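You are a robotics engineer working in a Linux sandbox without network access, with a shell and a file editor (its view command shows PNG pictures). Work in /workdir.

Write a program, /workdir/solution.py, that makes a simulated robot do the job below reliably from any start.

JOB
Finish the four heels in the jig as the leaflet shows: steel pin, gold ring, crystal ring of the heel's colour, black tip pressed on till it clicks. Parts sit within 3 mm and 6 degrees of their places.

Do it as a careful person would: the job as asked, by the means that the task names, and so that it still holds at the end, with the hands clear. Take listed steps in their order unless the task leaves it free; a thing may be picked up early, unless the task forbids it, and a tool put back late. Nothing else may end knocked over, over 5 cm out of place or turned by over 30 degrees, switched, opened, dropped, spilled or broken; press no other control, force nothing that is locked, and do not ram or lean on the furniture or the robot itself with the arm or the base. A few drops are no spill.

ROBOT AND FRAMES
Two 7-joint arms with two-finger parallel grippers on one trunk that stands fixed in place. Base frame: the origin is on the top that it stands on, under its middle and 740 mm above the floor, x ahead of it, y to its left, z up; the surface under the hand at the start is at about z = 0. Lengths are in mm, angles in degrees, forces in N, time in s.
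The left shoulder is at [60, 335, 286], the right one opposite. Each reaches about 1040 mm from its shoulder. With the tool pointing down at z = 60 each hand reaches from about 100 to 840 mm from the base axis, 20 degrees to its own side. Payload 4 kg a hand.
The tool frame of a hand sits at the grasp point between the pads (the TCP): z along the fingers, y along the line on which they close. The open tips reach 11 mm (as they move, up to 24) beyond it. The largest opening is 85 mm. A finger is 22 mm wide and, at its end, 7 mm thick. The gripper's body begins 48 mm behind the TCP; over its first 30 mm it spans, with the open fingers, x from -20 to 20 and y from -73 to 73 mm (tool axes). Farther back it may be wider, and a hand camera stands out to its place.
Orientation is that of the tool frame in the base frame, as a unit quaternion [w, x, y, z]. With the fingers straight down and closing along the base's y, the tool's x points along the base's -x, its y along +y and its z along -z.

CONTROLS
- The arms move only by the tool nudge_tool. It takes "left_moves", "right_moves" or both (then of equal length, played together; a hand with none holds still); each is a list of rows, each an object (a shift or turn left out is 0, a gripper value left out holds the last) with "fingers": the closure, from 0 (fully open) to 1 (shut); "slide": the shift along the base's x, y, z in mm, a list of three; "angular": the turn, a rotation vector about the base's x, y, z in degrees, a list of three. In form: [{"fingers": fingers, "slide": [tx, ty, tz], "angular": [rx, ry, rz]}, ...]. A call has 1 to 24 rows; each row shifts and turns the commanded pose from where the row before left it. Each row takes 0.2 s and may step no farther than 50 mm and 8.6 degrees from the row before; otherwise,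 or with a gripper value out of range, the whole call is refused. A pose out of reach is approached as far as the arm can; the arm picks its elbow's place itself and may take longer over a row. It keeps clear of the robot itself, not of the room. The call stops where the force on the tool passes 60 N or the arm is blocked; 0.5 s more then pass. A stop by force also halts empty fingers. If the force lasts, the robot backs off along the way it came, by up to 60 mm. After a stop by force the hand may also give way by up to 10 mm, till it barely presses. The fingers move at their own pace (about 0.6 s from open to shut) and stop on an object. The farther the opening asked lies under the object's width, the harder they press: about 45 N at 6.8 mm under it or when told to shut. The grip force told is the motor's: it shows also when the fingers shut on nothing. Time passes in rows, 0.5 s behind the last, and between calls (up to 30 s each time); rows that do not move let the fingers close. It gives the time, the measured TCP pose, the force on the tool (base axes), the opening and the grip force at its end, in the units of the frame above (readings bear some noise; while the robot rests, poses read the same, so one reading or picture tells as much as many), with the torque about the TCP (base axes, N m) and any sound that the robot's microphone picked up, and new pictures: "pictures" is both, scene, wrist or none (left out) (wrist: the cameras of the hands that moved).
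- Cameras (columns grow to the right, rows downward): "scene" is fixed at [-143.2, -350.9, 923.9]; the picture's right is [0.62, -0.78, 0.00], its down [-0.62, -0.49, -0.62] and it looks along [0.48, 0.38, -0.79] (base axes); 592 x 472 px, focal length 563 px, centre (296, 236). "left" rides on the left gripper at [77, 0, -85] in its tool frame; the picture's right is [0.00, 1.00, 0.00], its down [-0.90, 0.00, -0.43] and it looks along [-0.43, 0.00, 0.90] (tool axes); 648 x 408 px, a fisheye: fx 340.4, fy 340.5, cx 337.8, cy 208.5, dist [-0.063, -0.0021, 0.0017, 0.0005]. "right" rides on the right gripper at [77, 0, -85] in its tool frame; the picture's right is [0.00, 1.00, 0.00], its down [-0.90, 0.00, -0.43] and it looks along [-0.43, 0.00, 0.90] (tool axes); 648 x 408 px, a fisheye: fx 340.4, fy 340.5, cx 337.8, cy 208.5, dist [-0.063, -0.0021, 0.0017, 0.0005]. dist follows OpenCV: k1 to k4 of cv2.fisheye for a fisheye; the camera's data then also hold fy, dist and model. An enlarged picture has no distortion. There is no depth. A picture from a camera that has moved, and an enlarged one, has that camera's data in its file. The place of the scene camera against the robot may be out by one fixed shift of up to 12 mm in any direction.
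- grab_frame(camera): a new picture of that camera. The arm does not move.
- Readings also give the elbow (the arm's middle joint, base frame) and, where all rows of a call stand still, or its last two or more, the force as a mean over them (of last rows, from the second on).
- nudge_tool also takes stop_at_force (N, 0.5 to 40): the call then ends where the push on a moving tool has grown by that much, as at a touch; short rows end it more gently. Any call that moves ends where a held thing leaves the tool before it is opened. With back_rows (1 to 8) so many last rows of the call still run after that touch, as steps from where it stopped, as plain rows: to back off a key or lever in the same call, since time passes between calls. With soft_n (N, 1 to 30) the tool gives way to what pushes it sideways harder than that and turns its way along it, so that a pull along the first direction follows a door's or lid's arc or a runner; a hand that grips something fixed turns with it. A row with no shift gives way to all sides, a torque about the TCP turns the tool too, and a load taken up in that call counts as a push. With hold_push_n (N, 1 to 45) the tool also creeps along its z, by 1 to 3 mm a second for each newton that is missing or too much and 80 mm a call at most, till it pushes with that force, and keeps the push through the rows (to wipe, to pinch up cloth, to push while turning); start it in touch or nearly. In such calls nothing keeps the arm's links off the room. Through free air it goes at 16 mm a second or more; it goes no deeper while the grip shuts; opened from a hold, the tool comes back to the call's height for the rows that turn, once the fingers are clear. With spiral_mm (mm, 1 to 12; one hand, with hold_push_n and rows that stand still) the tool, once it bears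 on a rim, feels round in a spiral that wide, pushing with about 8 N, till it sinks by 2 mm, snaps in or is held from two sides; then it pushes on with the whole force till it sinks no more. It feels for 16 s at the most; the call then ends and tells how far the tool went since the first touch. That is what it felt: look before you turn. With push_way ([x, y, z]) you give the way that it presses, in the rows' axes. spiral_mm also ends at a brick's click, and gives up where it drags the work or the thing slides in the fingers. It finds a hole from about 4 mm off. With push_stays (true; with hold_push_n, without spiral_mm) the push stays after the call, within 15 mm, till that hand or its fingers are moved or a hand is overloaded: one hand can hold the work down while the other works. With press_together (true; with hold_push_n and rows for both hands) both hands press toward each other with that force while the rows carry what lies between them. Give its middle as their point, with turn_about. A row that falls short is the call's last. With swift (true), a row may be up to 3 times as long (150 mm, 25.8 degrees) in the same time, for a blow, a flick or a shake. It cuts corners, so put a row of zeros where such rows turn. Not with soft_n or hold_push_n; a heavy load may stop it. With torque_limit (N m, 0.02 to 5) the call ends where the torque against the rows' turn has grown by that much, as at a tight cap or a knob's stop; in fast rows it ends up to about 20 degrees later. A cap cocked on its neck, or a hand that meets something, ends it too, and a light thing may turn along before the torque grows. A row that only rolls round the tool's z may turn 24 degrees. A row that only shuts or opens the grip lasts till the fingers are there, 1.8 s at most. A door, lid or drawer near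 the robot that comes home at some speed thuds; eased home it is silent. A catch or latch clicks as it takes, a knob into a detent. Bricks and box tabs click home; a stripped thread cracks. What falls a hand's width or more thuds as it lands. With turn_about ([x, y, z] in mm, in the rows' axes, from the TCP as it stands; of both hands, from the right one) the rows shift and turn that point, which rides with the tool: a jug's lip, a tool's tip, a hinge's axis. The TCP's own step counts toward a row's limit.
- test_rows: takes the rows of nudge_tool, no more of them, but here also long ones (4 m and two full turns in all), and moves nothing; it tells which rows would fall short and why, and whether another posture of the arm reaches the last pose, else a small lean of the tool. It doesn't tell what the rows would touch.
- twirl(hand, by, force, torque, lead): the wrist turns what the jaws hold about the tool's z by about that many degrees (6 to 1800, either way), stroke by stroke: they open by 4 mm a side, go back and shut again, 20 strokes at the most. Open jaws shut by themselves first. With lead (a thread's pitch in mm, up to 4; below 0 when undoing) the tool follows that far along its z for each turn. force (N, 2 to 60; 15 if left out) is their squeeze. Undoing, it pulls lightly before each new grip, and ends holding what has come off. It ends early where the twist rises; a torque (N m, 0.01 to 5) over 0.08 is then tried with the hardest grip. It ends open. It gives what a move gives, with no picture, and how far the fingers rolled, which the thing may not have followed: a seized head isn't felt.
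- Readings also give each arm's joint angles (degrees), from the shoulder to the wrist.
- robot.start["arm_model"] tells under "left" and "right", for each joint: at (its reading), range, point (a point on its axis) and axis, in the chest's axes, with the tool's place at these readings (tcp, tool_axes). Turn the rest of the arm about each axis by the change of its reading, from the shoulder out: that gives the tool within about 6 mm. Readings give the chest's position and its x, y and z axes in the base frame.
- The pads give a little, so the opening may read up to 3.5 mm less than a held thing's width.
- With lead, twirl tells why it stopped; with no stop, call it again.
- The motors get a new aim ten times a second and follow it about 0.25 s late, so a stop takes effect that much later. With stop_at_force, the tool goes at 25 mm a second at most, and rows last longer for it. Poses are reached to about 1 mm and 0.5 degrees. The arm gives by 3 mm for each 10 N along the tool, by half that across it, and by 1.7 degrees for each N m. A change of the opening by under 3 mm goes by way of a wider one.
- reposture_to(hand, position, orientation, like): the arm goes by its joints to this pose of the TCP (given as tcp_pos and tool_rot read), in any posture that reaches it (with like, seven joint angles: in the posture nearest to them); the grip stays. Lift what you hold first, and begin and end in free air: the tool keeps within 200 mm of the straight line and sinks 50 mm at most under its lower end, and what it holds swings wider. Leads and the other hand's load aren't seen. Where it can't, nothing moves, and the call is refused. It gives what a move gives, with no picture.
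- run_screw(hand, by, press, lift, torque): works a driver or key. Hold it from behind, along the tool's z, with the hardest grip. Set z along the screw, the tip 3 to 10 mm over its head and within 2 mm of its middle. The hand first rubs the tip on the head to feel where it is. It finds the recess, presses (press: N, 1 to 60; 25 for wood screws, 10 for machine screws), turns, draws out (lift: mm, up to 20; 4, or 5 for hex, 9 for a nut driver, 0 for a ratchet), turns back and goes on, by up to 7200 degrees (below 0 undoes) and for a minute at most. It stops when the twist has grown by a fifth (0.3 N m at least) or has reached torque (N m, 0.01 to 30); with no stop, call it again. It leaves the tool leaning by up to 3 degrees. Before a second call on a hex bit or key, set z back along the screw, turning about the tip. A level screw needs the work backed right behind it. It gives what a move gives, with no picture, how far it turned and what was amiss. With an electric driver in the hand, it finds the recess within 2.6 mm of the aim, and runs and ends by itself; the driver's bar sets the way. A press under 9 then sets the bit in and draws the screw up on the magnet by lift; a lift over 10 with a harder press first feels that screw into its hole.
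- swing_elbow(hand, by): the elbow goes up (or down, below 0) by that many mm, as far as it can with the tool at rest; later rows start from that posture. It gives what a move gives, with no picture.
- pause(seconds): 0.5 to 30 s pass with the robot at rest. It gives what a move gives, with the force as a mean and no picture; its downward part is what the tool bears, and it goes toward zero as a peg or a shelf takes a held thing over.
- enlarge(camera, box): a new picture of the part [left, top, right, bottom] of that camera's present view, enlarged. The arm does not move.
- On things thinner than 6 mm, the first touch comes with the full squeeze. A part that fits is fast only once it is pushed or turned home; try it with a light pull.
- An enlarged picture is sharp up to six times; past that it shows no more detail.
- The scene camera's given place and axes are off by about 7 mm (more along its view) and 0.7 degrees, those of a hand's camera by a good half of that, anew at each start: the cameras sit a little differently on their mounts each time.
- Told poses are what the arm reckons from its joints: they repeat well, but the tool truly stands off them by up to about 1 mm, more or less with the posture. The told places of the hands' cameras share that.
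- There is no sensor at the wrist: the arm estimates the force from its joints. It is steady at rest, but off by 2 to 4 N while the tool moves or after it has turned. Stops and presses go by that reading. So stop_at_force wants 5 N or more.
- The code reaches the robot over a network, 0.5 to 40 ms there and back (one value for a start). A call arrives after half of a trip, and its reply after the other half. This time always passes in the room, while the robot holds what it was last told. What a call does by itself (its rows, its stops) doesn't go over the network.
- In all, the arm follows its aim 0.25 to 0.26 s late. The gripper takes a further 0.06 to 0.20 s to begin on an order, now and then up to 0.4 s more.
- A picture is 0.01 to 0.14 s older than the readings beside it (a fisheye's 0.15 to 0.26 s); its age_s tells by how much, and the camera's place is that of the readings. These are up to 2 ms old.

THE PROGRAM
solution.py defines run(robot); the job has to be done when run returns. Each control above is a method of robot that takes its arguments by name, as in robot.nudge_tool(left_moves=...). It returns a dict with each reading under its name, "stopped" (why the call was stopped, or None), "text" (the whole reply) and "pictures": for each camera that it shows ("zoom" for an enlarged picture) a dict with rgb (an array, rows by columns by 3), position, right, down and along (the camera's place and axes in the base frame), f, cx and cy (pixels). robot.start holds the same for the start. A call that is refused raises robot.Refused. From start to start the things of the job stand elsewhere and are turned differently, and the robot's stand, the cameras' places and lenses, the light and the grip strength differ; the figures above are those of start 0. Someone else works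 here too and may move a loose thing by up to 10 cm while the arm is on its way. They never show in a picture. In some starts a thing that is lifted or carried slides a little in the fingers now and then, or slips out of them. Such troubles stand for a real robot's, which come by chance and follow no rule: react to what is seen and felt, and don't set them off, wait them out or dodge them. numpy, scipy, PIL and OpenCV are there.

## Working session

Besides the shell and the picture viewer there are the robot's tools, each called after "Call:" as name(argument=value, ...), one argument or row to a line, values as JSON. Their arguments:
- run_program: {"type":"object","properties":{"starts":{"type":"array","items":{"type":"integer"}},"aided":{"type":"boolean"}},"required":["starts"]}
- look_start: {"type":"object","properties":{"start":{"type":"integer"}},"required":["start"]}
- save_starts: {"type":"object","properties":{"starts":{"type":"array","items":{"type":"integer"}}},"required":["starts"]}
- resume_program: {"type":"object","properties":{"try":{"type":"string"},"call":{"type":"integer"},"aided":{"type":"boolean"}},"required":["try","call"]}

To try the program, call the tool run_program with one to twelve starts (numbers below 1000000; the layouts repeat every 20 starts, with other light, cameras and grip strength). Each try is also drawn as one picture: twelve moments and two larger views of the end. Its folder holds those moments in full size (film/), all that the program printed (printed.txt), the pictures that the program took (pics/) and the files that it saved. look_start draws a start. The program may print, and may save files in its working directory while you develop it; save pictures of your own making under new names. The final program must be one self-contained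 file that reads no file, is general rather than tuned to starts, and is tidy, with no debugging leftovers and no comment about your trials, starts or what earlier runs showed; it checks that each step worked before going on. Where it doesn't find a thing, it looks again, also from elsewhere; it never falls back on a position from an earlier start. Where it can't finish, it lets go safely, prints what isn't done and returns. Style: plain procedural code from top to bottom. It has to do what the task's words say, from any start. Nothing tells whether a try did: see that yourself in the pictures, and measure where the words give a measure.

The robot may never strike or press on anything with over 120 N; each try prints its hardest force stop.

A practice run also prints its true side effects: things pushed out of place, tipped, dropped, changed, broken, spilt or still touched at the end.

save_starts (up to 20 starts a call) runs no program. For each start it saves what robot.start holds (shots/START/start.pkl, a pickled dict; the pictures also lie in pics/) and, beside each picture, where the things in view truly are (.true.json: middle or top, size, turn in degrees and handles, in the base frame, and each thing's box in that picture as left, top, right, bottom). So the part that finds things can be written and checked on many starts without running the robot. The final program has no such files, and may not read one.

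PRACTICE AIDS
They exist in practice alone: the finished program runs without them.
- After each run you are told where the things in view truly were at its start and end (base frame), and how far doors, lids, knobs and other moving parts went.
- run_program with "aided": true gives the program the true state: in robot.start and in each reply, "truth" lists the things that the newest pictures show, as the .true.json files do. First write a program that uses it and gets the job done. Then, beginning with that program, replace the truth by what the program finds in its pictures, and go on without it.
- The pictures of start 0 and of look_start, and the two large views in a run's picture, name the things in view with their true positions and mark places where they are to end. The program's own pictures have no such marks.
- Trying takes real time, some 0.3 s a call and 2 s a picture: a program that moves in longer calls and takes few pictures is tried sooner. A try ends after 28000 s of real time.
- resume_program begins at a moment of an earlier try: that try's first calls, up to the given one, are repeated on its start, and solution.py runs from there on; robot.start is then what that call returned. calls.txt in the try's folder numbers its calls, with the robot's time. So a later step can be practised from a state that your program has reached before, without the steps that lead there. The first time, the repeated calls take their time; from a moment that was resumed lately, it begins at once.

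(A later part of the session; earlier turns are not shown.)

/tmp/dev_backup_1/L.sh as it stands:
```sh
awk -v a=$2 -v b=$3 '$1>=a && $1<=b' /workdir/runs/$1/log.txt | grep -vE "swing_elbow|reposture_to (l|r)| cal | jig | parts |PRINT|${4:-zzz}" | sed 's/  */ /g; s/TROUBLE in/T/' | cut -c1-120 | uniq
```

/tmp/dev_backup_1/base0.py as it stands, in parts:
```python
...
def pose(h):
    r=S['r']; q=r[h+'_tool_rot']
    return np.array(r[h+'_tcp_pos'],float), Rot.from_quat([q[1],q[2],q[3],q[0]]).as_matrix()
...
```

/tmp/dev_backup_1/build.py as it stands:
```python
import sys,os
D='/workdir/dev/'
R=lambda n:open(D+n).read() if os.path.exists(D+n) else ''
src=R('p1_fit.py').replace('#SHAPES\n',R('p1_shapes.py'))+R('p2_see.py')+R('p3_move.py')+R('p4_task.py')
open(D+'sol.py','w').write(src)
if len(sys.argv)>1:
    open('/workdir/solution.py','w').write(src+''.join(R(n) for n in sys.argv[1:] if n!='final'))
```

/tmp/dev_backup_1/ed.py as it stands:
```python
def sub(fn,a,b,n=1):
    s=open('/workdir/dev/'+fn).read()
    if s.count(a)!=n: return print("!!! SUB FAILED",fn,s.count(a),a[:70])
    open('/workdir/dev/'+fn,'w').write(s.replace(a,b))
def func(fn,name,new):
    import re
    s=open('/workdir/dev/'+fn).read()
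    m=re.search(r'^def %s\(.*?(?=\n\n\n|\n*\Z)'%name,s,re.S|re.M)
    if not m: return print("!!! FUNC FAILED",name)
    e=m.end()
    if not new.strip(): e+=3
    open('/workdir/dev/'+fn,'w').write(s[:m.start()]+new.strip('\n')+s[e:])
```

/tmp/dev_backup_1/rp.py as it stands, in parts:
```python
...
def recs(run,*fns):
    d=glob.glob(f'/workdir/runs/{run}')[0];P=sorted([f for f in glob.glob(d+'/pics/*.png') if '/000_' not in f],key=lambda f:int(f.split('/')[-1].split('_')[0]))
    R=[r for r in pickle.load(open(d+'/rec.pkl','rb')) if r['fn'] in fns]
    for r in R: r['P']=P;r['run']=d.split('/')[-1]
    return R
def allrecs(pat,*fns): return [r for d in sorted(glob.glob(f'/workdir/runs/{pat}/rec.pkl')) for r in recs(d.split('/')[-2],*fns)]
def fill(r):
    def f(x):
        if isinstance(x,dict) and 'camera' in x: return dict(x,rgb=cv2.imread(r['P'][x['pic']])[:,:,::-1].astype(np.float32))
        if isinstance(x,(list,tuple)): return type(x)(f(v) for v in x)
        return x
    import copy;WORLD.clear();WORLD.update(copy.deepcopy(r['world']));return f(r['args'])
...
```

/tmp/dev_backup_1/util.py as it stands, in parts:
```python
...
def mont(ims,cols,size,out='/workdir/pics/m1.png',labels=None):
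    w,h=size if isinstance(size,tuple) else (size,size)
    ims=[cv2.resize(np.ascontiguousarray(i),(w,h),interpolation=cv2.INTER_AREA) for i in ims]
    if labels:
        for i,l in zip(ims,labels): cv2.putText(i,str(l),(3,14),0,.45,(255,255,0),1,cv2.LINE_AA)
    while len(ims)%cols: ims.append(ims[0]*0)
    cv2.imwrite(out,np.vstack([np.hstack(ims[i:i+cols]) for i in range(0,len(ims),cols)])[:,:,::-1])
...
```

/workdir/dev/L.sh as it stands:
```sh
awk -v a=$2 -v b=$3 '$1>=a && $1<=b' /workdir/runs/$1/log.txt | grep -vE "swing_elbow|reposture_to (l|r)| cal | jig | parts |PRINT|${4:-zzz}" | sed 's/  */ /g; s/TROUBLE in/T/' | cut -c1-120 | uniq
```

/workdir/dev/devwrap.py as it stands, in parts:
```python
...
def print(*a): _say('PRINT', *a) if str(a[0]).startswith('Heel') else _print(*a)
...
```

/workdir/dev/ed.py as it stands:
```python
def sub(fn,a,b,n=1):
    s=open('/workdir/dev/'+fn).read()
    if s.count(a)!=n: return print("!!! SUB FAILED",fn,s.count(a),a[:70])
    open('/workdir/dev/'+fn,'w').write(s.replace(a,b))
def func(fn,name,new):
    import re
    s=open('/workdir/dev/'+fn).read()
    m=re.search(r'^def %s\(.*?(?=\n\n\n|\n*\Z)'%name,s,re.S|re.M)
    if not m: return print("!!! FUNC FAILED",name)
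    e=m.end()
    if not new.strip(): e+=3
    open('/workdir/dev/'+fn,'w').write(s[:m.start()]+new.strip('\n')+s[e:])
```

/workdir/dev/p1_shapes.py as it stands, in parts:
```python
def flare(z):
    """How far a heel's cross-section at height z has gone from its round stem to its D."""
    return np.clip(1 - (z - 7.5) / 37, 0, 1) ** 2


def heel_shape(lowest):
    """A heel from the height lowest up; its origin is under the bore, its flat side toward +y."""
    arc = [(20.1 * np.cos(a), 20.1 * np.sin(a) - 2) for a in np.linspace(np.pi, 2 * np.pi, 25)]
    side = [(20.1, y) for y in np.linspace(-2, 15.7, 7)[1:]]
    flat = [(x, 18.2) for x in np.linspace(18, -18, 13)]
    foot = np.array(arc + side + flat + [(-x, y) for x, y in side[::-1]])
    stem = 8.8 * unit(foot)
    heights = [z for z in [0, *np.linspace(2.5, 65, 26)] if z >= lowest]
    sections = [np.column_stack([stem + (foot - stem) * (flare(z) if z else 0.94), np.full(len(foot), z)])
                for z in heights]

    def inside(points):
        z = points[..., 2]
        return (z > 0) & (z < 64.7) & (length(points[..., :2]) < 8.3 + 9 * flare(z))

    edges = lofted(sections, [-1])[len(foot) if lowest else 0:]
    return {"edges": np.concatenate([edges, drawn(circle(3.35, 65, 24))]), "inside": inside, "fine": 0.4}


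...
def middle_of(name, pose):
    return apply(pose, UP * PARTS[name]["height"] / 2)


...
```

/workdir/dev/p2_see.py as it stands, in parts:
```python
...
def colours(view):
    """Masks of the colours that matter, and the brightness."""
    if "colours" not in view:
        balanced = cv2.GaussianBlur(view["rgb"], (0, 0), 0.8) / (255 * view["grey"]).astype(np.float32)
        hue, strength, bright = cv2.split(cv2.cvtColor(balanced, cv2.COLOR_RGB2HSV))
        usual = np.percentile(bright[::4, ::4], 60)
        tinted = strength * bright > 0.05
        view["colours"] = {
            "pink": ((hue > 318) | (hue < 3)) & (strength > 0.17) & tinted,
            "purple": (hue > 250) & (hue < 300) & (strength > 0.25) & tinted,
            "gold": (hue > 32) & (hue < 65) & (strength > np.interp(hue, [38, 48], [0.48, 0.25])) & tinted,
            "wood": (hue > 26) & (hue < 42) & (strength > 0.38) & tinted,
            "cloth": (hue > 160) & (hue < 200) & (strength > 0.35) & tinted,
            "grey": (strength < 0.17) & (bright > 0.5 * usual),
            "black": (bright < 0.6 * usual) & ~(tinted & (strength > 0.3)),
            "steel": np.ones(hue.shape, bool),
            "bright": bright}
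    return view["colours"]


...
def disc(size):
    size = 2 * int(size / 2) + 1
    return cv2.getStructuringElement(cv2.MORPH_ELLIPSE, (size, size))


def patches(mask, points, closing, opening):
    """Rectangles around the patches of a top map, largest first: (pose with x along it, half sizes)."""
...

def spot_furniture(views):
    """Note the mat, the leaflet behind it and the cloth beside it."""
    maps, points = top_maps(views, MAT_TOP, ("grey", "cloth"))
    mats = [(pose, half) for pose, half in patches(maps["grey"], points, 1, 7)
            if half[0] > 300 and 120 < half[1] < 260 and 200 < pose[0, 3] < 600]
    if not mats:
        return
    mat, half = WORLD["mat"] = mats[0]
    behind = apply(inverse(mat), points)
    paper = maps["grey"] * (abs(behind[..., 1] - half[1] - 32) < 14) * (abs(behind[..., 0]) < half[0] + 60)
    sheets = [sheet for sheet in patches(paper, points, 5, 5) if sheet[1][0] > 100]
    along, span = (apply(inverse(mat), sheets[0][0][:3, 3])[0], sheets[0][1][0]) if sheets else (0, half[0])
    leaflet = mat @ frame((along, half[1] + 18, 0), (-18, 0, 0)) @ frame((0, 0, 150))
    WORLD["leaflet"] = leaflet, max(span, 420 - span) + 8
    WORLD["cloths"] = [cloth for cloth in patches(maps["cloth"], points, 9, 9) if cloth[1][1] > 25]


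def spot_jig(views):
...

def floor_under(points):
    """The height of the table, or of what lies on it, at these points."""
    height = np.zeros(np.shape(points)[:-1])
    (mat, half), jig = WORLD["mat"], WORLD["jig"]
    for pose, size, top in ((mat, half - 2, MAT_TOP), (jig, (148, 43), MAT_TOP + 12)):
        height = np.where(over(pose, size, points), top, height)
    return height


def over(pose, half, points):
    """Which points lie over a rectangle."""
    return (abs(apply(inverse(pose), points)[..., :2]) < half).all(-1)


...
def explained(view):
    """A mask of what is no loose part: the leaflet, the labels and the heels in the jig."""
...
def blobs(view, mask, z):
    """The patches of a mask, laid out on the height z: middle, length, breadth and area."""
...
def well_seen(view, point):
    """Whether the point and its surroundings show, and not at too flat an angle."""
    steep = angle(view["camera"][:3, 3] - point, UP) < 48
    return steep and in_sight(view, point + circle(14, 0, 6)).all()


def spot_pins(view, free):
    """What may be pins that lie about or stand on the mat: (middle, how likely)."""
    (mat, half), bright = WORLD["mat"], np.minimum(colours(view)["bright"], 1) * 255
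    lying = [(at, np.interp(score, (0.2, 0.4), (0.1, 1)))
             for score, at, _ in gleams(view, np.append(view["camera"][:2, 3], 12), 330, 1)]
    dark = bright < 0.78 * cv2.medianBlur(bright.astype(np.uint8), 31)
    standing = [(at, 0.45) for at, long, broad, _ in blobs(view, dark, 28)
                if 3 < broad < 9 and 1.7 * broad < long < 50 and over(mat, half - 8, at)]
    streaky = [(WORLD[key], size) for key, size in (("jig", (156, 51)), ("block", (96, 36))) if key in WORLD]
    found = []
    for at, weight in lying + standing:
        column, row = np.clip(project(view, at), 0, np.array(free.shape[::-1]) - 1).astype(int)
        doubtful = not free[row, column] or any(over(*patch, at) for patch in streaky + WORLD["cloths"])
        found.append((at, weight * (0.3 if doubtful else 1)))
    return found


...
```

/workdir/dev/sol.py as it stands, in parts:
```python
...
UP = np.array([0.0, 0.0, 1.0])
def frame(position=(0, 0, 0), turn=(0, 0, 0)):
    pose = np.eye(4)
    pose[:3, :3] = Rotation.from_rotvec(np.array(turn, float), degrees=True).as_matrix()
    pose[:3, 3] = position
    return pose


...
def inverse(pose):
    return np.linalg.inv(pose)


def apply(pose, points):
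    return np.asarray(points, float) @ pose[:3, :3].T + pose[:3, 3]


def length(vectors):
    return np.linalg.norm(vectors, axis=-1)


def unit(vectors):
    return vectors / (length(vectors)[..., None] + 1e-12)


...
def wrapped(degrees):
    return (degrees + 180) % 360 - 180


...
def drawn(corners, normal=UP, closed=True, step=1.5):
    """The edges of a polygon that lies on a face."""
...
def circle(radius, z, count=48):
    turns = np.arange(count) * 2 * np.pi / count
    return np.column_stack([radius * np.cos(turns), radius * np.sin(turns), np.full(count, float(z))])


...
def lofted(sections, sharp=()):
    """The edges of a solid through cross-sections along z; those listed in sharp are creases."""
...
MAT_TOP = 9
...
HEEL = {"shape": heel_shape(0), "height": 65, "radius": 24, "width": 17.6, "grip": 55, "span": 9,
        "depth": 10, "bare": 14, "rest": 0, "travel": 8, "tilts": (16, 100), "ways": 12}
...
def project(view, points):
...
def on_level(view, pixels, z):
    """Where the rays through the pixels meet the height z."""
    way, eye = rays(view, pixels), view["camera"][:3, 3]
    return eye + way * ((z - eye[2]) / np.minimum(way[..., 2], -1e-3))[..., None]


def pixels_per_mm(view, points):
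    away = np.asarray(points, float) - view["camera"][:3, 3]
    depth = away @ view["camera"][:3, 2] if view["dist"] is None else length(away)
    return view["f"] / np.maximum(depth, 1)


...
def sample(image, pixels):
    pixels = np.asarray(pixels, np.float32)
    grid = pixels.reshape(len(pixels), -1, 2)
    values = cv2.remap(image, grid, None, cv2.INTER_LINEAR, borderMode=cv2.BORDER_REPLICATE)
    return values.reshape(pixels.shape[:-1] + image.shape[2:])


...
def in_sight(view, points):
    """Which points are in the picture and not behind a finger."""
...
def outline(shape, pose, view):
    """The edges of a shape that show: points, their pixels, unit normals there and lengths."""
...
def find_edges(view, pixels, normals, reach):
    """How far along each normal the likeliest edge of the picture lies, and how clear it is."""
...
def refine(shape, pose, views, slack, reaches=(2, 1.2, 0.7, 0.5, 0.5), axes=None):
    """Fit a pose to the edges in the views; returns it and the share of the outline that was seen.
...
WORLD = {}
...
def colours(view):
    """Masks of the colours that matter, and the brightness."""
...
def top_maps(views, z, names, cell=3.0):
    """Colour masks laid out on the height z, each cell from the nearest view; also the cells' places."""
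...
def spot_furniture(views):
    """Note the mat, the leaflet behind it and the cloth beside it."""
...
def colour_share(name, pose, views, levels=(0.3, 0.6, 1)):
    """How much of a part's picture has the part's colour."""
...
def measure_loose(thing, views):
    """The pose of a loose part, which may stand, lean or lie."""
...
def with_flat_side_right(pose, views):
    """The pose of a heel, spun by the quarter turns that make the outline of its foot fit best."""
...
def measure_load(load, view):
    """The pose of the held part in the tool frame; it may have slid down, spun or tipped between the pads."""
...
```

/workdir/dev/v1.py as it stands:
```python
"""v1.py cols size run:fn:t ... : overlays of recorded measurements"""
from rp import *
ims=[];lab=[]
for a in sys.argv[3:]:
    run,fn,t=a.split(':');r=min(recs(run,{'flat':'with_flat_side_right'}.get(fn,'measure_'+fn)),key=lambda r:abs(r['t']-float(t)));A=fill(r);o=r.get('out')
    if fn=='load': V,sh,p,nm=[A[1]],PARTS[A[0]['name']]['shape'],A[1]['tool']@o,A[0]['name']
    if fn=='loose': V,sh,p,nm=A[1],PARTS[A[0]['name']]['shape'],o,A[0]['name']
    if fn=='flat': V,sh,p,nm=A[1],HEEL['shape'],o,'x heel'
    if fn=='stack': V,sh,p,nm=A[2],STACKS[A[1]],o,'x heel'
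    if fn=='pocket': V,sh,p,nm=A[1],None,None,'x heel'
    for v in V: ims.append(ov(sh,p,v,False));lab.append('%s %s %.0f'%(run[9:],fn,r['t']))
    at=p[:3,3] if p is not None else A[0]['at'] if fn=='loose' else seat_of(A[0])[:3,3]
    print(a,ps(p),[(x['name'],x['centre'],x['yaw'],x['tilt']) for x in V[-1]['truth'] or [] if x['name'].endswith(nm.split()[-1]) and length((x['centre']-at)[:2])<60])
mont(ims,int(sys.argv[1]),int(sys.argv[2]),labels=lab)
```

```bash
cd /workdir/dev; python3 v1.py 5 310 019_start18:pocket:227 019_start18:pocket:249 019_start15:stack:1650 019_start15:loose:1120 019_start15:loose:1240 019_start8:loose:745 019_start13:loose:1490;  ./L.sh 019_start15 1040 1352 "again|gleam|head|nudge" | cut -c1-110 | grep -v "y[-0-9]* lean .* open 24 True" | head -60
```

```text
019_start18:pocket:227 None []
019_start18:pocket:249 None []
019_start15:stack:1650 None [('purple heel', [197.0, 102.0, 57.0], -169.0, 12)]
019_start15:loose:1120 [215.3   7.9  12. ] t90.0 y96.0 []
019_start15:loose:1240 [172.9  66.8  24. ] t90.0 y93.0 [('steel heel pin', [195.0, 96.0, 85.0], -129.0, 0)]
019_start8:loose:745 [487.3 275.7  24. ] t90.0 y72.0 [('steel heel pin', [472.0, 302.0, 85.0], -89.0, 0), ('steel heel pin', [456.0, 232.0, 85.0], -90.0, 0)]
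019_start13:loose:1490 [326.3 268.3  24. ] t90.0 y96.0 [('steel heel pin', [346.0, 288.0, 85.0], -64.0, 0)]
1046.7 c575 stack 3 1 [194.3 96.1 21.9] t0.4 y-171 0.92 0.98 1.0 pic 138
1046.7 c576 load [ 0.1 0. -1.1] [-0.1 0. -0. ] 0.49 pic 139
1056.8 c583 push left 3.9 off [0.6 0.3] F [-0.1 0.4 3.4] w 6.1 False
1064.0 c589 stack 3 2 [195. 96.8 21.5] t0.7 y-171 0.9 0.87 1.0 pic 141
1064.0 c589 DONE 3 [1, 2, 2, 2]
1064.0 c589 == choose steel pin [ 481.5 -142.5 39. ] 1.0
1070.0 c593 T measure_loose no steel pin shows where it was expected
1070.0 c593 == choose steel pin [ 481.5 -182.5 39. ] 1.0
1075.5 c597 T measure_loose no steel pin shows where it was expected
1075.5 c597 == choose steel pin [ 481.5 -222.5 39. ] 1.0
1081.2 c601 T measure_loose no steel pin shows where it was expected
1081.2 c601 == choose steel pin [ 481.5 -262.5 39. ] 1.0
1087.0 c605 T measure_loose no steel pin shows where it was expected
1087.0 c605 == choose steel pin [ 344.7 -507.4 12. ] 0.18
1102.9 c611 loose [ 382.5 -506.9 3. ] t90.0 y174 0.15 pic 151
1102.9 c611 T plan_grip no hand can grip the steel pin
1102.9 c611 == choose steel pin [213.3 34.2 12. ] 0.44
1116.9 c616 loose [215.3 7.9 12. ] t90.0 y96 0.15 pic 153
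1130.8 c622 grasp 0.0 20.4
1132.1 c623 T pick_up the fingers missed the steel pin
1190.8 c658 == choose steel pin [540.4 -64.8 28. ] 0.26
1208.3 c664 T measure_loose no steel pin shows where it was expected
1208.3 c664 == choose steel pin [ 553. -355.5 12. ] 0.22
1224.7 c671 T measure_loose no steel pin shows where it was expected
1224.7 c671 == choose steel pin [143.8 121.3 12. ] 0.18
1234.5 c676 T measure_loose no steel pin shows where it was expected
1234.5 c676 == choose steel pin [648.3 409.3 12. ] 0.17
1234.5 c676 T plan_grip no hand can grip the steel pin
1234.5 c676 == choose steel pin [166.1 90.3 12. ] 0.17
1241.7 c680 loose [172.9 66.8 24. ] t90.0 y93 0.11 pic 172
1241.7 c680 plan right [171.9 90.3 45.7] t160.0 y3 lean 20 strain 0.00 cost 21.1 open 65 False lying
1258.7 c692 grasp 44.7 21.6
1261.2 c694 T command the lying steel pin slipped out of the fingers
1310.7 c727 == choose steel pin [16.4 14.7 12. ] 0.44
1310.7 c727 T plan_grip no hand can grip the steel pin
1310.7 c727 == choose steel pin [646.9 286.2 12. ] 0.25
1310.7 c727 T plan_grip no hand can grip the steel pin
1310.7 c727 == choose steel pin [648.9 307.2 12. ] 0.24
1310.7 c727 T plan_grip no hand can grip the steel pin
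1310.7 c727 == choose steel pin [ 27.9 -38.7 12. ] 0.24
1310.7 c727 T plan_grip no hand can grip the steel pin
1310.7 c727 == choose steel pin [192.1 74.3 12. ] 0.23
1329.0 c732 loose [177.2 72.4 24. ] t90.0 y6 0.11 pic 185
1329.0 c732 plan left [200.9 71.7 45.8] t150.0 y-84 lean -30 strain 0.00 cost 24.9 open 65 False lying
1348.4 c741 grasp 51.9 24.9
1350.0 c742 T command the lying steel pin slipped out of the fingers
```

View /workdir/pics/m1.png

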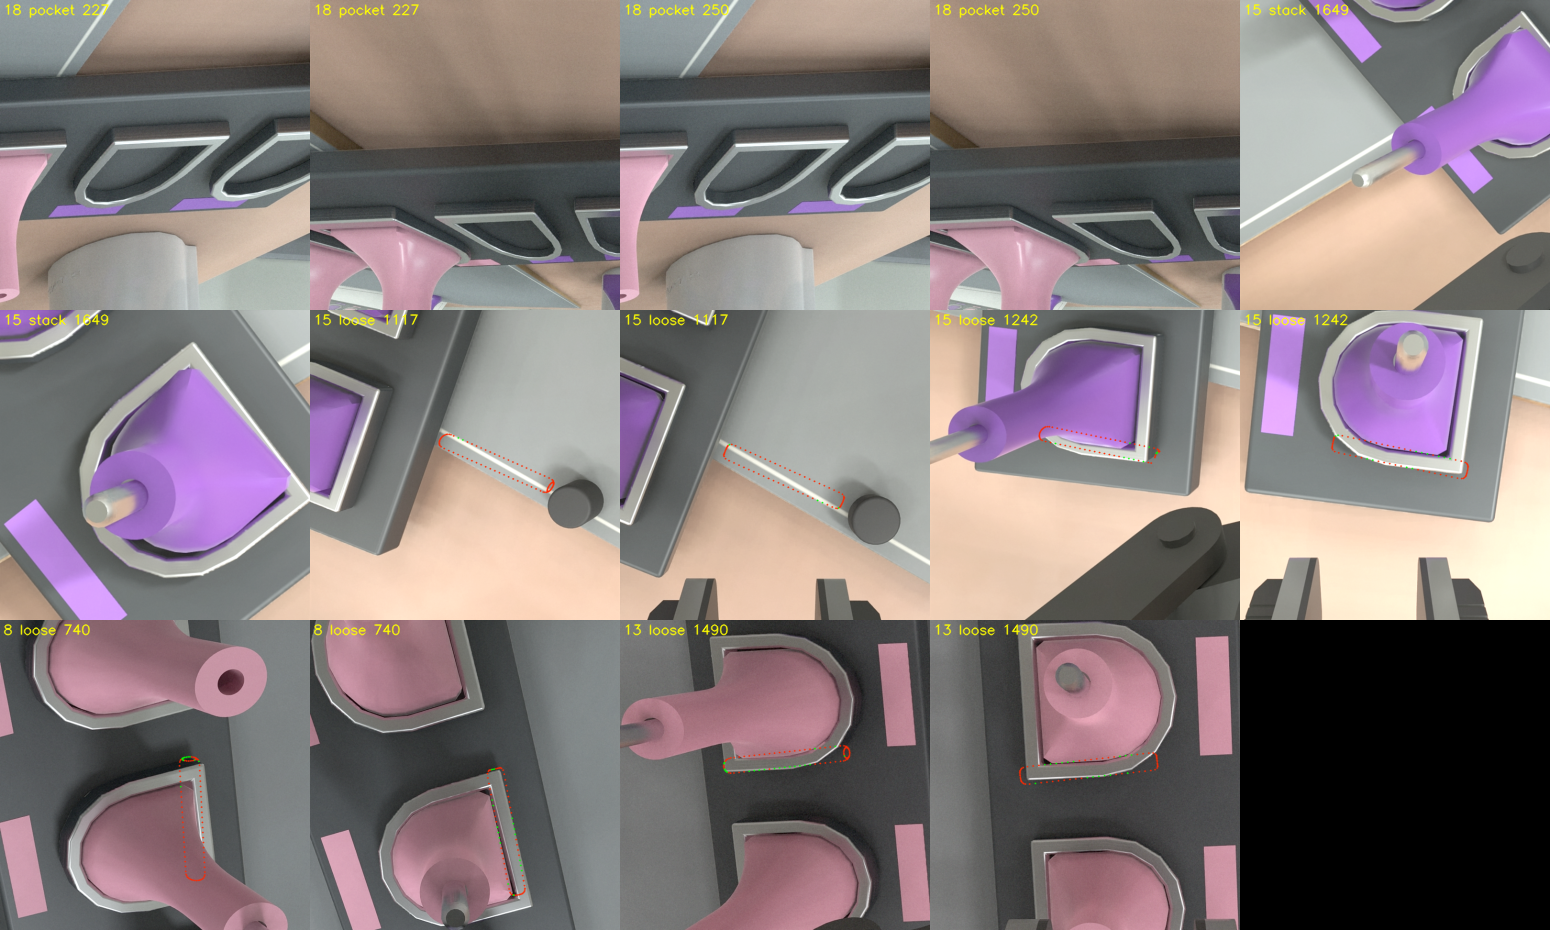

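```bash
cd /workdir/dev; cat > h1.py <<'E'
from rp import *
r=min(recs('019_start13','with_flat_side_right'),key=lambda r:abs(r['t']-435));A=fill(r);ims=[]
def big(v,p,o=True):
    c=project(v,apply(p,UP*12));s=pixels_per_mm(v,p[:3,3])*34;k=260/s
    M=np.array([[k,0,260-k*c[0]],[0,k,260-k*c[1]]]);im=cv2.warpAffine(np.clip((v['rgb']/255)**1.2*400,0,255).astype(np.uint8),M,(520,520),flags=cv2.INTER_CUBIC)
    for q in outline(HEEL['shape'],p,v)[1]: cv2.circle(im,tuple(((M@[*q,1])*16).astype(int).tolist()),14,(0,255,0),-1,cv2.LINE_AA,4)
    return im
ims=[big(v,r['out']) for v in A[1][:2]]
r=min(recs('019_start13','measure_load'),key=lambda r:abs(r['t']-482));l,v=fill(r);ims.append(big(v,v['tool']@r['out']@frame(turn=-14*UP)))
r=min(recs('019_start2','measure_load'),key=lambda r:abs(r['t']-119));l,v=fill(r);ims.append(big(v,v['tool']@r['out']@frame(turn=6*UP)))
for r in recs('019_start8','with_flat_side_right')[1:3]:
    A=fill(r);ims.append(big(A[1][0],refine(HEEL['shape'],r['out'],A[1][:1],(2,2,1,.1,.1,3))[0]))
mont(ims,3,520)
E
python3 h1.py
```

```text
(no output)
```

View /workdir/pics/m1.png

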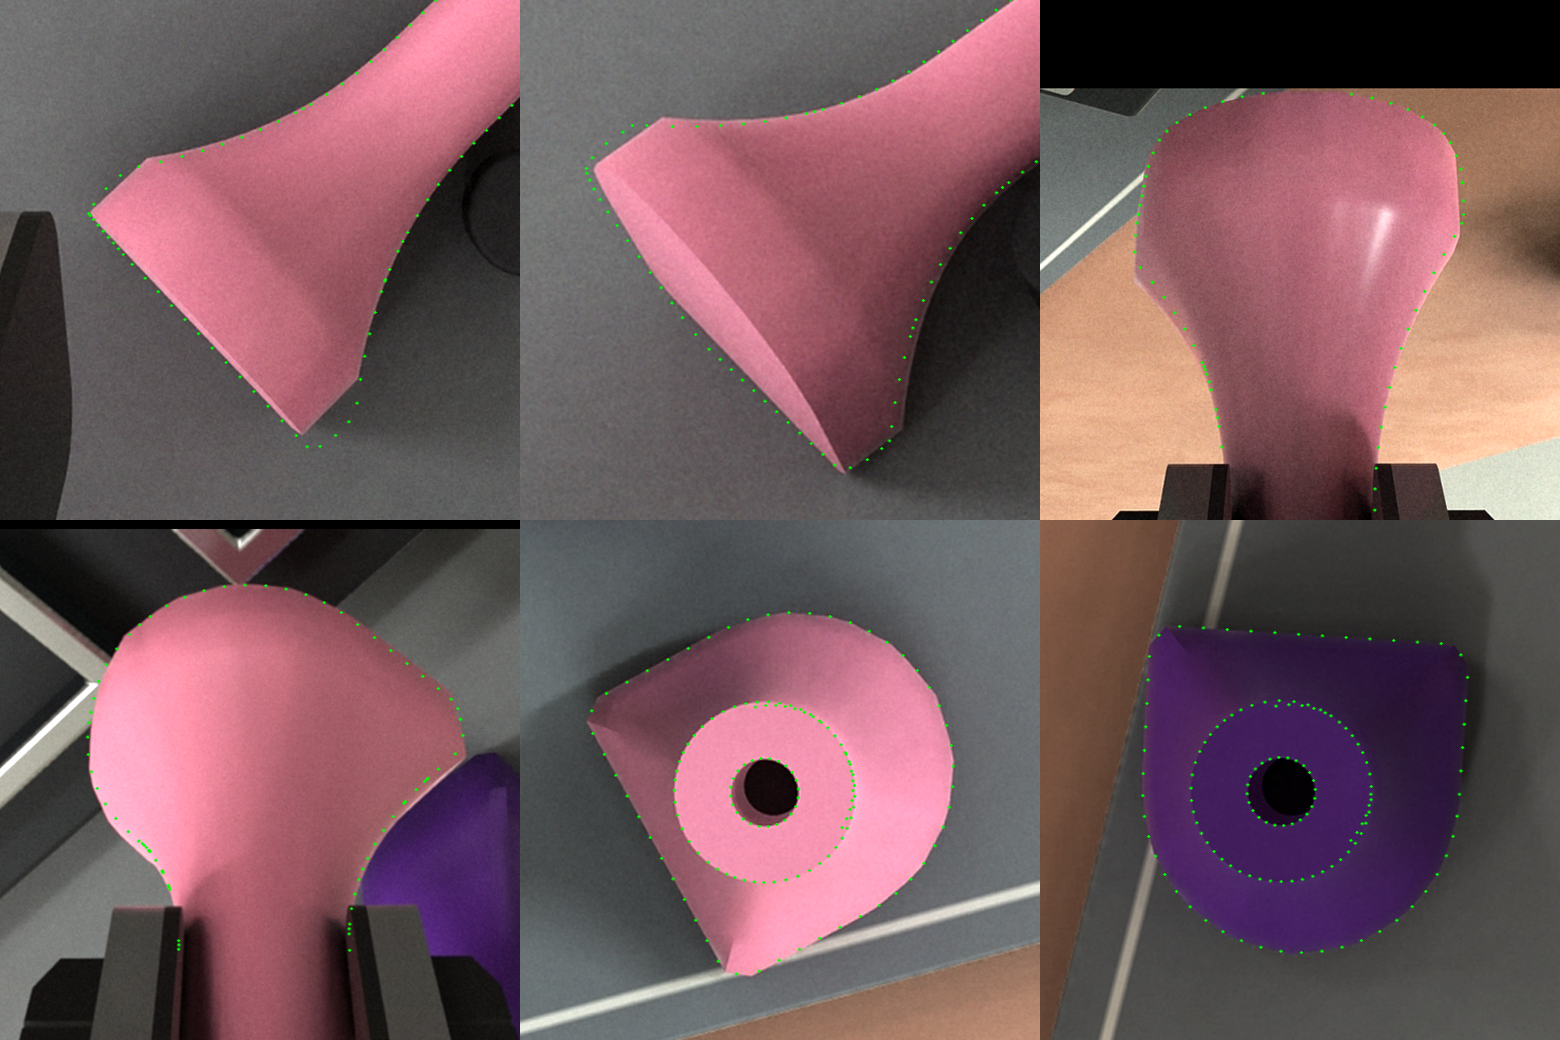

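```bash
cd /workdir/dev; cat > h2.py <<'E'
from rp import *
from multiprocessing import Pool
cv2.setNumThreads(1)
def shape(P):
    s0,zb,L,p,a,cy,fy,cx,cs=[P[k] for k in 's0 zb L p a cy fy cx cs'.split()]
    fl=lambda z:np.clip(1-(z-zb)/L,0,1)**p
    arc=[(a*np.cos(t),a*np.sin(t)+cy) for t in np.linspace(np.pi,2*np.pi,25)]
    side=[(a,y) for y in np.linspace(cy,cs,7)[1:]];flat=[(x,fy) for x in np.linspace(cx,-cx,13)]
    foot=np.array(arc+side+flat+[(-x,y) for x,y in side[::-1]]);stem=8.8*unit(foot)
    H=[*np.linspace(0,zb,5)[:-1],*np.linspace(zb,65,23)]
    S_=[np.column_stack([(stem+(foot-stem)*fl(z))*np.interp(z,(0,zb),(s0,1)),np.full(len(foot),z)]) for z in H]
    def inside(q):
        z=q[...,2];return (z>0)&(z<64.7)&(length(q[...,:2])<8.3+9*fl(z))
    return {'edges':np.concatenate([lofted(S_,[-1]),drawn(circle(3.35,65,24))]),'inside':inside,'fine':.3}
D=[]
for r in allrecs('01[39]*','measure_load'):
    if 'heel' in r['args'][0]['name']: l,v=fill(r);D.append((v,v['tool']@r['out']))
D=D[::2]
for r in allrecs('019*','with_flat_side_right')[::2]:
    A=fill(r);D+=[(v,r['out']) for v in A[1][:2]]
def one(a):
    P,i=a;sh=C.get(str(P)) or C.setdefault(str(P),shape(P));v,p=D[i];p,_=refine(sh,p,[v],(1,1,1.5,1,1,8),(1,.6,.5))
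    Q,px,n,w=outline(sh,p,v);sc=np.median(pixels_per_mm(v,Q));o,c=find_edges(v,px,n,max(2.5,.9*sc));e=o/sc
    return np.average(1-c/(1+(e/.3)**2),weights=w)
C={}
P=dict(s0=.92,zb=9.5,L=36,p=2,a=20.1,cy=-2,fy=18.2,cx=18,cs=15.7);St=dict(s0=.02,zb=.6,L=3,p=.2,a=.15,cy=.2,fy=.2,cx=.7,cs=.8)
with Pool(2) as pool:
    f=lambda P:np.mean(pool.map(one,[(P,i) for i in range(len(D))]))
    best=f(P);print(len(D),best);t0=time.time()
    while time.time()-t0<300:
        imp=0
        for k in list(P)+['Lp']:
            for s in (1,-1):
                Q=dict(P)
                for kk in (['L','p'] if k=='Lp' else [k]): Q[kk]=round(P[kk]+s*St[kk],3)
                e=f(Q)
                if e<best: best,P,imp=e,Q,1;break
        if not imp:
            St={k:v/2 for k,v in St.items()}
            if St['zb']<.1: break
    print(best,P)
E
python3 h2.py
```

```text
72 0.23276221331931712
0.1398053764284456 {'s0': 1.0, 'zb': 9.8, 'L': 33.0, 'p': 1.9, 'a': 19.988, 'cy': -1.6, 'fy': 18.2, 'cx': 17.825, 'cs': 15.7}
```

```bash
cd /workdir/dev; cat > h3.py <<'E'
from rp import *
from multiprocessing import Pool
cv2.setNumThreads(1)
def err(o,v):
    m=apply(o,(0,-2,32.5));T=min([x for x in v['truth'] or [] if x['name'].endswith('heel') and length(x['centre']-m)<15],key=lambda x:length(x['centre']-m),default=None)
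    return np.nan if T is None or T['tilt']>30 else wrapped(T['yaw']-np.degrees(np.arctan2(o[1,0],o[0,0])))
def f(r):
    A=fill(r)
    if r['fn']=='measure_load':
        l,v=A;o=v['tool']@measure_load(l,v);return r['fn'],r['run'][1:3]+'.'+r['run'][9:]+'@%d'%r['t'],err(o,v),refine(HEEL['shape'],o,[v],[.01]*6,(.5,))[1],err(v['tool']@l['gripped'],v)
    V=A[1];name=max(('pink heel','purple heel'),key=lambda n:colour_share(n,r['out'],V))
    p=measure_loose(dict(name=name,at=middle_of(name,r['out'])+(3,2,0)),V[-2:]);o=with_flat_side_right(p,V)
    return r['fn'],r['run'][9:]+'@%d'%r['t'],err(o,V[-1]),refine(HEEL['shape'],o,V[-1:],[.01]*6,(.5,))[1],err(p,V[-1])
R=[r for r in allrecs(sys.argv[1],'measure_load','with_flat_side_right') if r['fn']!='measure_load' or 'heel' in r['args'][0]['name'] and 'gripped' in r['args'][0]]
with Pool(2) as p: O=p.map(f,R)
for fn in ('measure_load','with_flat_side_right'):
    Q=[o for o in O if o[0]==fn];e=np.array([o[2] for o in Q]);print(fn,len(Q),'rms %.2f prior rms %.2f max %.0f'%(np.nanstd(e),np.nanstd([o[4] for o in Q]),np.nanmax(np.abs([o[4] for o in Q]))),'share',np.percentile([o[3] for o in Q],[0,10,50]).round(2),[(o[1],round(float(o[2]),1),round(float(o[3]),2)) for o in Q if abs(o[2])>2.5 or o[3]<.7])
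E
python3 h3.py '01[39]*'; cat > /tmp/x.py <<'E'
import sys; sys.path.insert(0,'/workdir/dev')
from ed import *
F='p1_shapes.py'
sub(F,'(z - 7.5) / 37, 0, 1) ** 2','(z - 10) / 33, 0, 1) ** 1.95')
sub(F,'(20.1 * np.cos(a), 20.1 * np.sin(a) - 2)','(20 * np.cos(a), 20 * np.sin(a) - 1.6)')
sub(F,'(20.1, y) for y in np.linspace(-2,','(20, y) for y in np.linspace(-1.6,')
sub(F,'np.linspace(18, -18, 13)','np.linspace(17.8, -17.8, 13)')
sub(F,'''    heights = [z for z in [0, *np.linspace(2.5, 65, 26)] if z >= lowest]
    sections = [np.column_stack([stem + (foot - stem) * (flare(z) if z else 0.94), np.full(len(foot), z)])
                for z in heights]''','''    sections = [np.column_stack([stem + (foot - stem) * flare(z), np.full(len(foot), z)])
                for z in np.arange(lowest, 66, 2.5)]''')
E
python3 /tmp/x.py; python3 build.py; python3 h3.py '01[39]*'
```

```text
measure_load 63 rms 20.14 prior rms 19.04 max 91 share [0.48 0.78 0.91] [('13.13@211', -3.6, 0.94), ('13.15@115', -94.2, 0.7), ('13.15@158', -91.3, 0.76), ('13.15@201', -90.5, 0.48), ('13.2@400', 10.1, 0.84), ('13.8@465', -34.2, 0.72), ('19.13@482', -14.0, 0.87), ('19.13@914', 8.0, 0.98), ('19.18@122', -2.7, 0.8), ('19.2@119', 6.2, 0.78), ('19.2@312', 0.3, 0.68)]
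with_flat_side_right 39 rms 1.68 prior rms 22.46 max 101 share [0.74 0.81 0.91] [('15@91', 7.1, 0.77), ('18@145', 3.7, 0.81), ('2@394', -4.7, 0.74)]
measure_load 63 rms 17.38 prior rms 19.04 max 91 share [0.47 0.89 0.96] [('13.15@115', -94.1, 0.69), ('13.15@158', -91.9, 0.76), ('13.15@201', nan, 0.47), ('13.8@465', -47.8, 0.96), ('19.13@914', 5.5, 0.99)]
with_flat_side_right 39 rms 1.93 prior rms 1.93 max 10 share [0.65 0.87 0.93] [('13@654', -10.5, 0.65), ('18@781', 5.2, 0.9)]
```

```bash
cd /workdir/dev; cat > g1.py <<'E'
from rp import *
ims=[]
for run in sys.argv[1:]:
    r=recs(run,'spot_parts')[0];(V,)=fill(r)
    for v in V:
        c=colours(v)
        for k in range(3): c[str(k)]=v['rgb'][...,k]
    M,P=top_maps(V,MAT_TOP,('0','1','2','grey'));im=np.dstack([M[k] for k in '012']);im=np.clip((im/255)**.7*270,0,255)
    spot_furniture(V);L,s=WORLD['leaflet'];mat,half=WORLD['mat'];b=apply(inverse(mat),P);a=apply(inverse(mat),L[:3,3])[0]
    im[(abs(b[...,1]-half[1]-32)<5)&(M['grey']>.5)]=(0,255,0);im[(abs(b[...,1]-half[1]+10)<3)&(abs(b[...,0]-a)<s)]=(255,0,0)
    ims.append(np.rot90(im[:,180:],1)[:,::-1].astype(np.uint8));print(run,int(a),int(s),end='; ')
im=np.vstack([np.hstack(ims[i:i+2]) for i in range(0,len(ims),2)]);cv2.imwrite('/workdir/pics/m1.png',cv2.resize(im,None,fx=1.2,fy=1.2)[:,:,::-1])
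E
python3 g1.py 019_start1 010_start1 019_start2 019_start8 019_start13 019_start15 019_start18 010_start3 010_start5 010_start16
```

```text
019_start1 -190 272; 010_start1 -190 272; 019_start2 -237 219; 019_start8 -213 222; 019_start13 -221 231; 019_start15 -217 222; 019_start18 -229 230; 010_start3 -171 249; 010_start5 -213 225; 010_start16 -163 251; 
```

View /workdir/pics/m1.png

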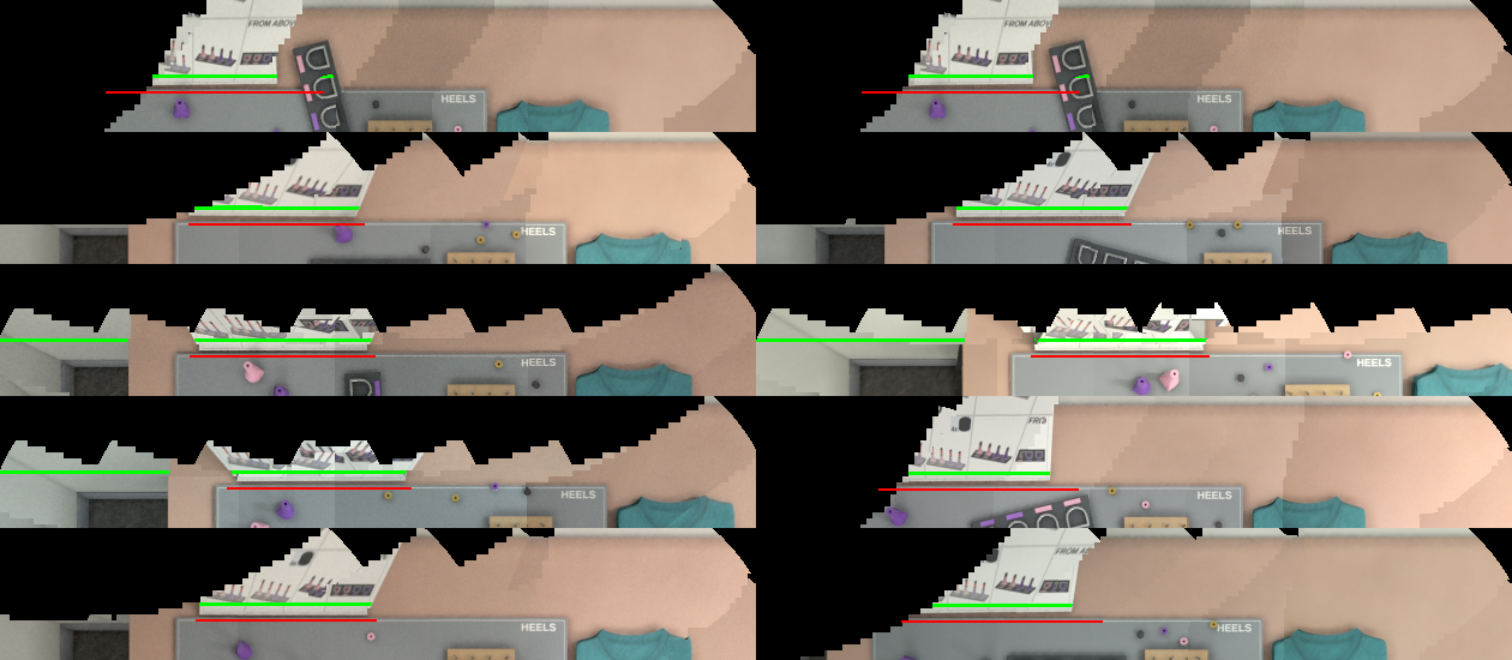

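```bash
cd /workdir/dev; cat > /tmp/x.py <<'E'
import sys; sys.path.insert(0,'/workdir/dev')
from ed import *
F='p2_see.py'
func(F,'spot_furniture','''
def spot_furniture(views):
    """Note the mat, the leaflet behind it and the cloth beside it."""
    maps, points = top_maps(views, MAT_TOP, ("grey", "cloth", "any"))
    mats = [(pose, half) for pose, half in patches(maps["grey"], points, 1, 7)
            if half[0] > 300 and 120 < half[1] < 260 and 200 < pose[0, 3] < 600]
    if not mats:
        return
    mat, half = WORLD["mat"] = mats[0]
    along, behind, _ = np.moveaxis(apply(inverse(mat), points), -1, 0)
    paper = (maps["grey"] + 1 - maps["any"]) * (abs(behind - half[1] - 32) < 14) * (abs(along) < half[0] + 60)
    sheets = [sheet for sheet in patches(paper, points, 5, 5) if sheet[1][0] > 100]
    middle, span = (apply(inverse(mat), sheets[0][0][:3, 3])[0], sheets[0][1][0]) if sheets else (0, half[0])
    leaflet = mat @ frame((middle, half[1] + 18, 0), (-18, 0, 0)) @ frame((0, 0, 150))
    WORLD["leaflet"] = leaflet, max(span, 420 - span) + 8
    WORLD["cloths"] = [cloth for cloth in patches(maps["cloth"], points, 9, 9) if cloth[1][1] > 25]
''')
sub(F,'''"steel": np.ones(hue.shape, bool),''','''"steel": np.ones(hue.shape, bool),
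            "any": np.ones(hue.shape, bool),''')
func(F,'floor_under','''
def floor_under(points):
    """The height of the table, or of what lies on it, at these points."""
    height = np.where(over(WORLD["mat"][0], WORLD["mat"][1] - 2, points), MAT_TOP, 0.0)
    for key, half, top in (("jig", (148, 43), MAT_TOP + 12), ("block", (78, 21), MAT_TOP + 22)):
        if key in WORLD:
            height = np.where(over(WORLD[key], half, points), top, height)
    return height
''')
sub(F,'def spot_pins(view, free):','''def novelties(view, free):
    """Where small things show that an earlier picture from the same place did not have."""
    if "before" not in view:
        return []
    before = dict(view["before"], camera=view["before"]["tool"] @ inverse(view["tool"]) @ view["camera"])
    new, old = (length(np.concatenate(np.gradient(np.log(cv2.GaussianBlur(shot["rgb"], (0, 0), 0.9) + 25),
                                                  axis=(0, 1)), axis=-1)) for shot in (view, before))
    points = on_level(view, np.dstack(np.indices(new.shape)[::-1]), MAT_TOP)
    old = sample(cv2.dilate(old, disc(5)), project(before, points))
    mask = (new > 1.4 * old + 0.03) & free & in_sight(before, points)
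    mask = cv2.morphologyEx(mask.astype(np.uint8), cv2.MORPH_CLOSE, disc(9))
    spots = [at for at, long, _, area in blobs(view, mask, 14) if long < 65 and area > 40]
    return [on_level(view, project(view, at), floor_under(at) + 5) for at in spots]


def spot_pins(view, free):''')
sub('rp.py',"return dict(x,rgb=cv2.imread","return dict({k:f(v) if k=='before' else v for k,v in x.items()},rgb=cv2.imread")
E
python3 /tmp/x.py; python3 build.py; cat > g2.py <<'E'
from rp import *
from multiprocessing import Pool
cv2.setNumThreads(1)
def f(run):
    R=recs(run,'spot_parts');(V0,)=fill(R[0]);out=''
    for r in R[1:]:
        if length((r['args'][0][0]['camera']-V0[0]['camera'])[:3,3])>12: continue
        (V,)=fill(r);G=[];t0=time.time()
        for v,b in zip(V,V0):
            for at in novelties(dict(v,before=b),~explained(v)):
                if well_seen(v,at) and well_seen(b,at) and 0<at[0]<800:
                    g=[g for g in G if length((g[0]-at)[:2])<18]
                    g[0].append(at) if g else G.append([at])
        T={tuple(t['centre']):t['name'] for v in V for t in (v.get('truth') or []) if t['centre'][2]<56}
        L=sorted([(len(g)/(.5+sum(well_seen(v,g[0]) and well_seen(b,g[0]) for v,b in zip(V,V0))),np.mean(g,0)) for g in G],key=lambda x:-x[0])
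        out+='%s %d n%d %.1fs '%(run,r['t'],len(L),time.time()-t0)+' '.join('%s%.2f(%d,%d)'%(''.join(sorted({n[:2]+n[-3:]+'*' for c,n in T.items() if length((c-a)[:2])<18})),w,*a[:2]) for w,a in L[:7])+' | pins '+str({(int(c[0]),int(c[1]),int(c[2])) for c,n in T.items() if 'steel' in n and c[2]!=39})+'\n'
    return out
with Pool(2) as p: print(''.join(p.map(f,[d.split('/')[-2] for d in sorted(glob.glob('/workdir/runs/01[39]*/rec.pkl'))])))
E
python3 g2.py
```

```text
013_start13 934 n9 7.3s stpin*0.86(560,149) 0.44(479,56) 0.40(174,916) 0.40(479,-63) 0.40(479,-24) 0.29(479,15) 0.22(243,-223) | pins {(555, 151, 33)}
013_start15 1678 n17 8.5s 0.86(149,-135) 0.67(10,979) 0.47(416,212) 0.40(75,865) 0.36(213,227) 0.29(479,-224) 0.29(479,-264) | pins set()
013_start19 1528 n6 6.3s 0.91(418,199) piing*0.89(356,67) 0.80(594,459) 0.29(476,116) 0.29(478,35) 0.22(476,155) | pins set()
013_start2 1107 n4 7.7s stpin*0.80(522,159) stpin*0.44(500,137) 0.40(477,54) 0.29(477,15) | pins {(512, 149, 12)}
013_start2 1812 n3 8.0s going*0.89(467,103) 0.40(479,-24) 0.29(478,15) | pins set()
013_start6 991 n7 7.9s stpin*0.89(347,113) 0.67(189,865) 0.67(193,929) 0.57(478,-83) 0.55(102,348) 0.40(479,-42) 0.29(212,590) | pins {(348, 115, 12)}
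013_start6 2194 n9 7.3s 0.93(350,63) puing*0.93(405,131) 0.86(521,-57) 0.73(215,598) 0.29(480,-82) 0.29(480,-43) 0.22(479,-166) | pins set()
013_start9 1003 n4 8.6s stpin*0.86(565,322) 0.40(481,-63) 0.29(480,-24) 0.29(480,15) | pins {(572, 326, 12)}
019_start13 1010 n14 7.8s stpin*0.89(444,176) 0.57(213,-116) 0.44(212,515) 0.40(478,55) 0.29(213,636) 0.29(213,676) 0.29(213,723) | pins {(443, 174, 12)}
019_start13 1683 n26 7.1s 0.73(242,249) 0.73(312,244) stpin*0.67(480,66) 0.62(386,246) 0.57(480,-25) 0.57(522,317) 0.57(533,340) | pins {(481, 62, 34)}
019_start15 1902 n13 8.7s going*0.93(432,1) 0.67(34,-197) stpin*0.46(467,95) 0.40(213,-345) 0.40(6,-291) stpin*0.36(471,77) 0.31(213,397) | pins {(464, 85, 33)}
019_start18 1147 n15 7.5s stpin*0.92(390,-52) stpin*0.91(434,63) stpin*0.91(414,0) stpin*0.57(479,-72) 0.40(49,202) 0.40(478,-122) 0.31(211,338) | pins {(478, -77, 55), (396, -45, 12), (436, 64, 12), (413, 1, 12)}
019_start18 2094 n12 6.5s stpin*0.91(389,-50) 0.44(407,-27) stpin*0.40(479,-78) 0.40(479,-43) 0.31(211,338) 0.29(479,-165) 0.22(215,479) | pins {(478, -77, 55), (396, -45, 12)}
019_start2 1123 n5 8.3s going*0.89(468,36) 0.29(478,-24) 0.29(478,55) 0.22(478,-63) 0.22(478,15) | pins set()
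019_start8 1017 n16 8.9s 0.92(435,273) 0.92(420,201) 0.73(451,349) 0.73(461,418) 0.40(480,-25) 0.29(480,13) stpin*0.27(417,300) | pins {(416, 284, 24)}
```

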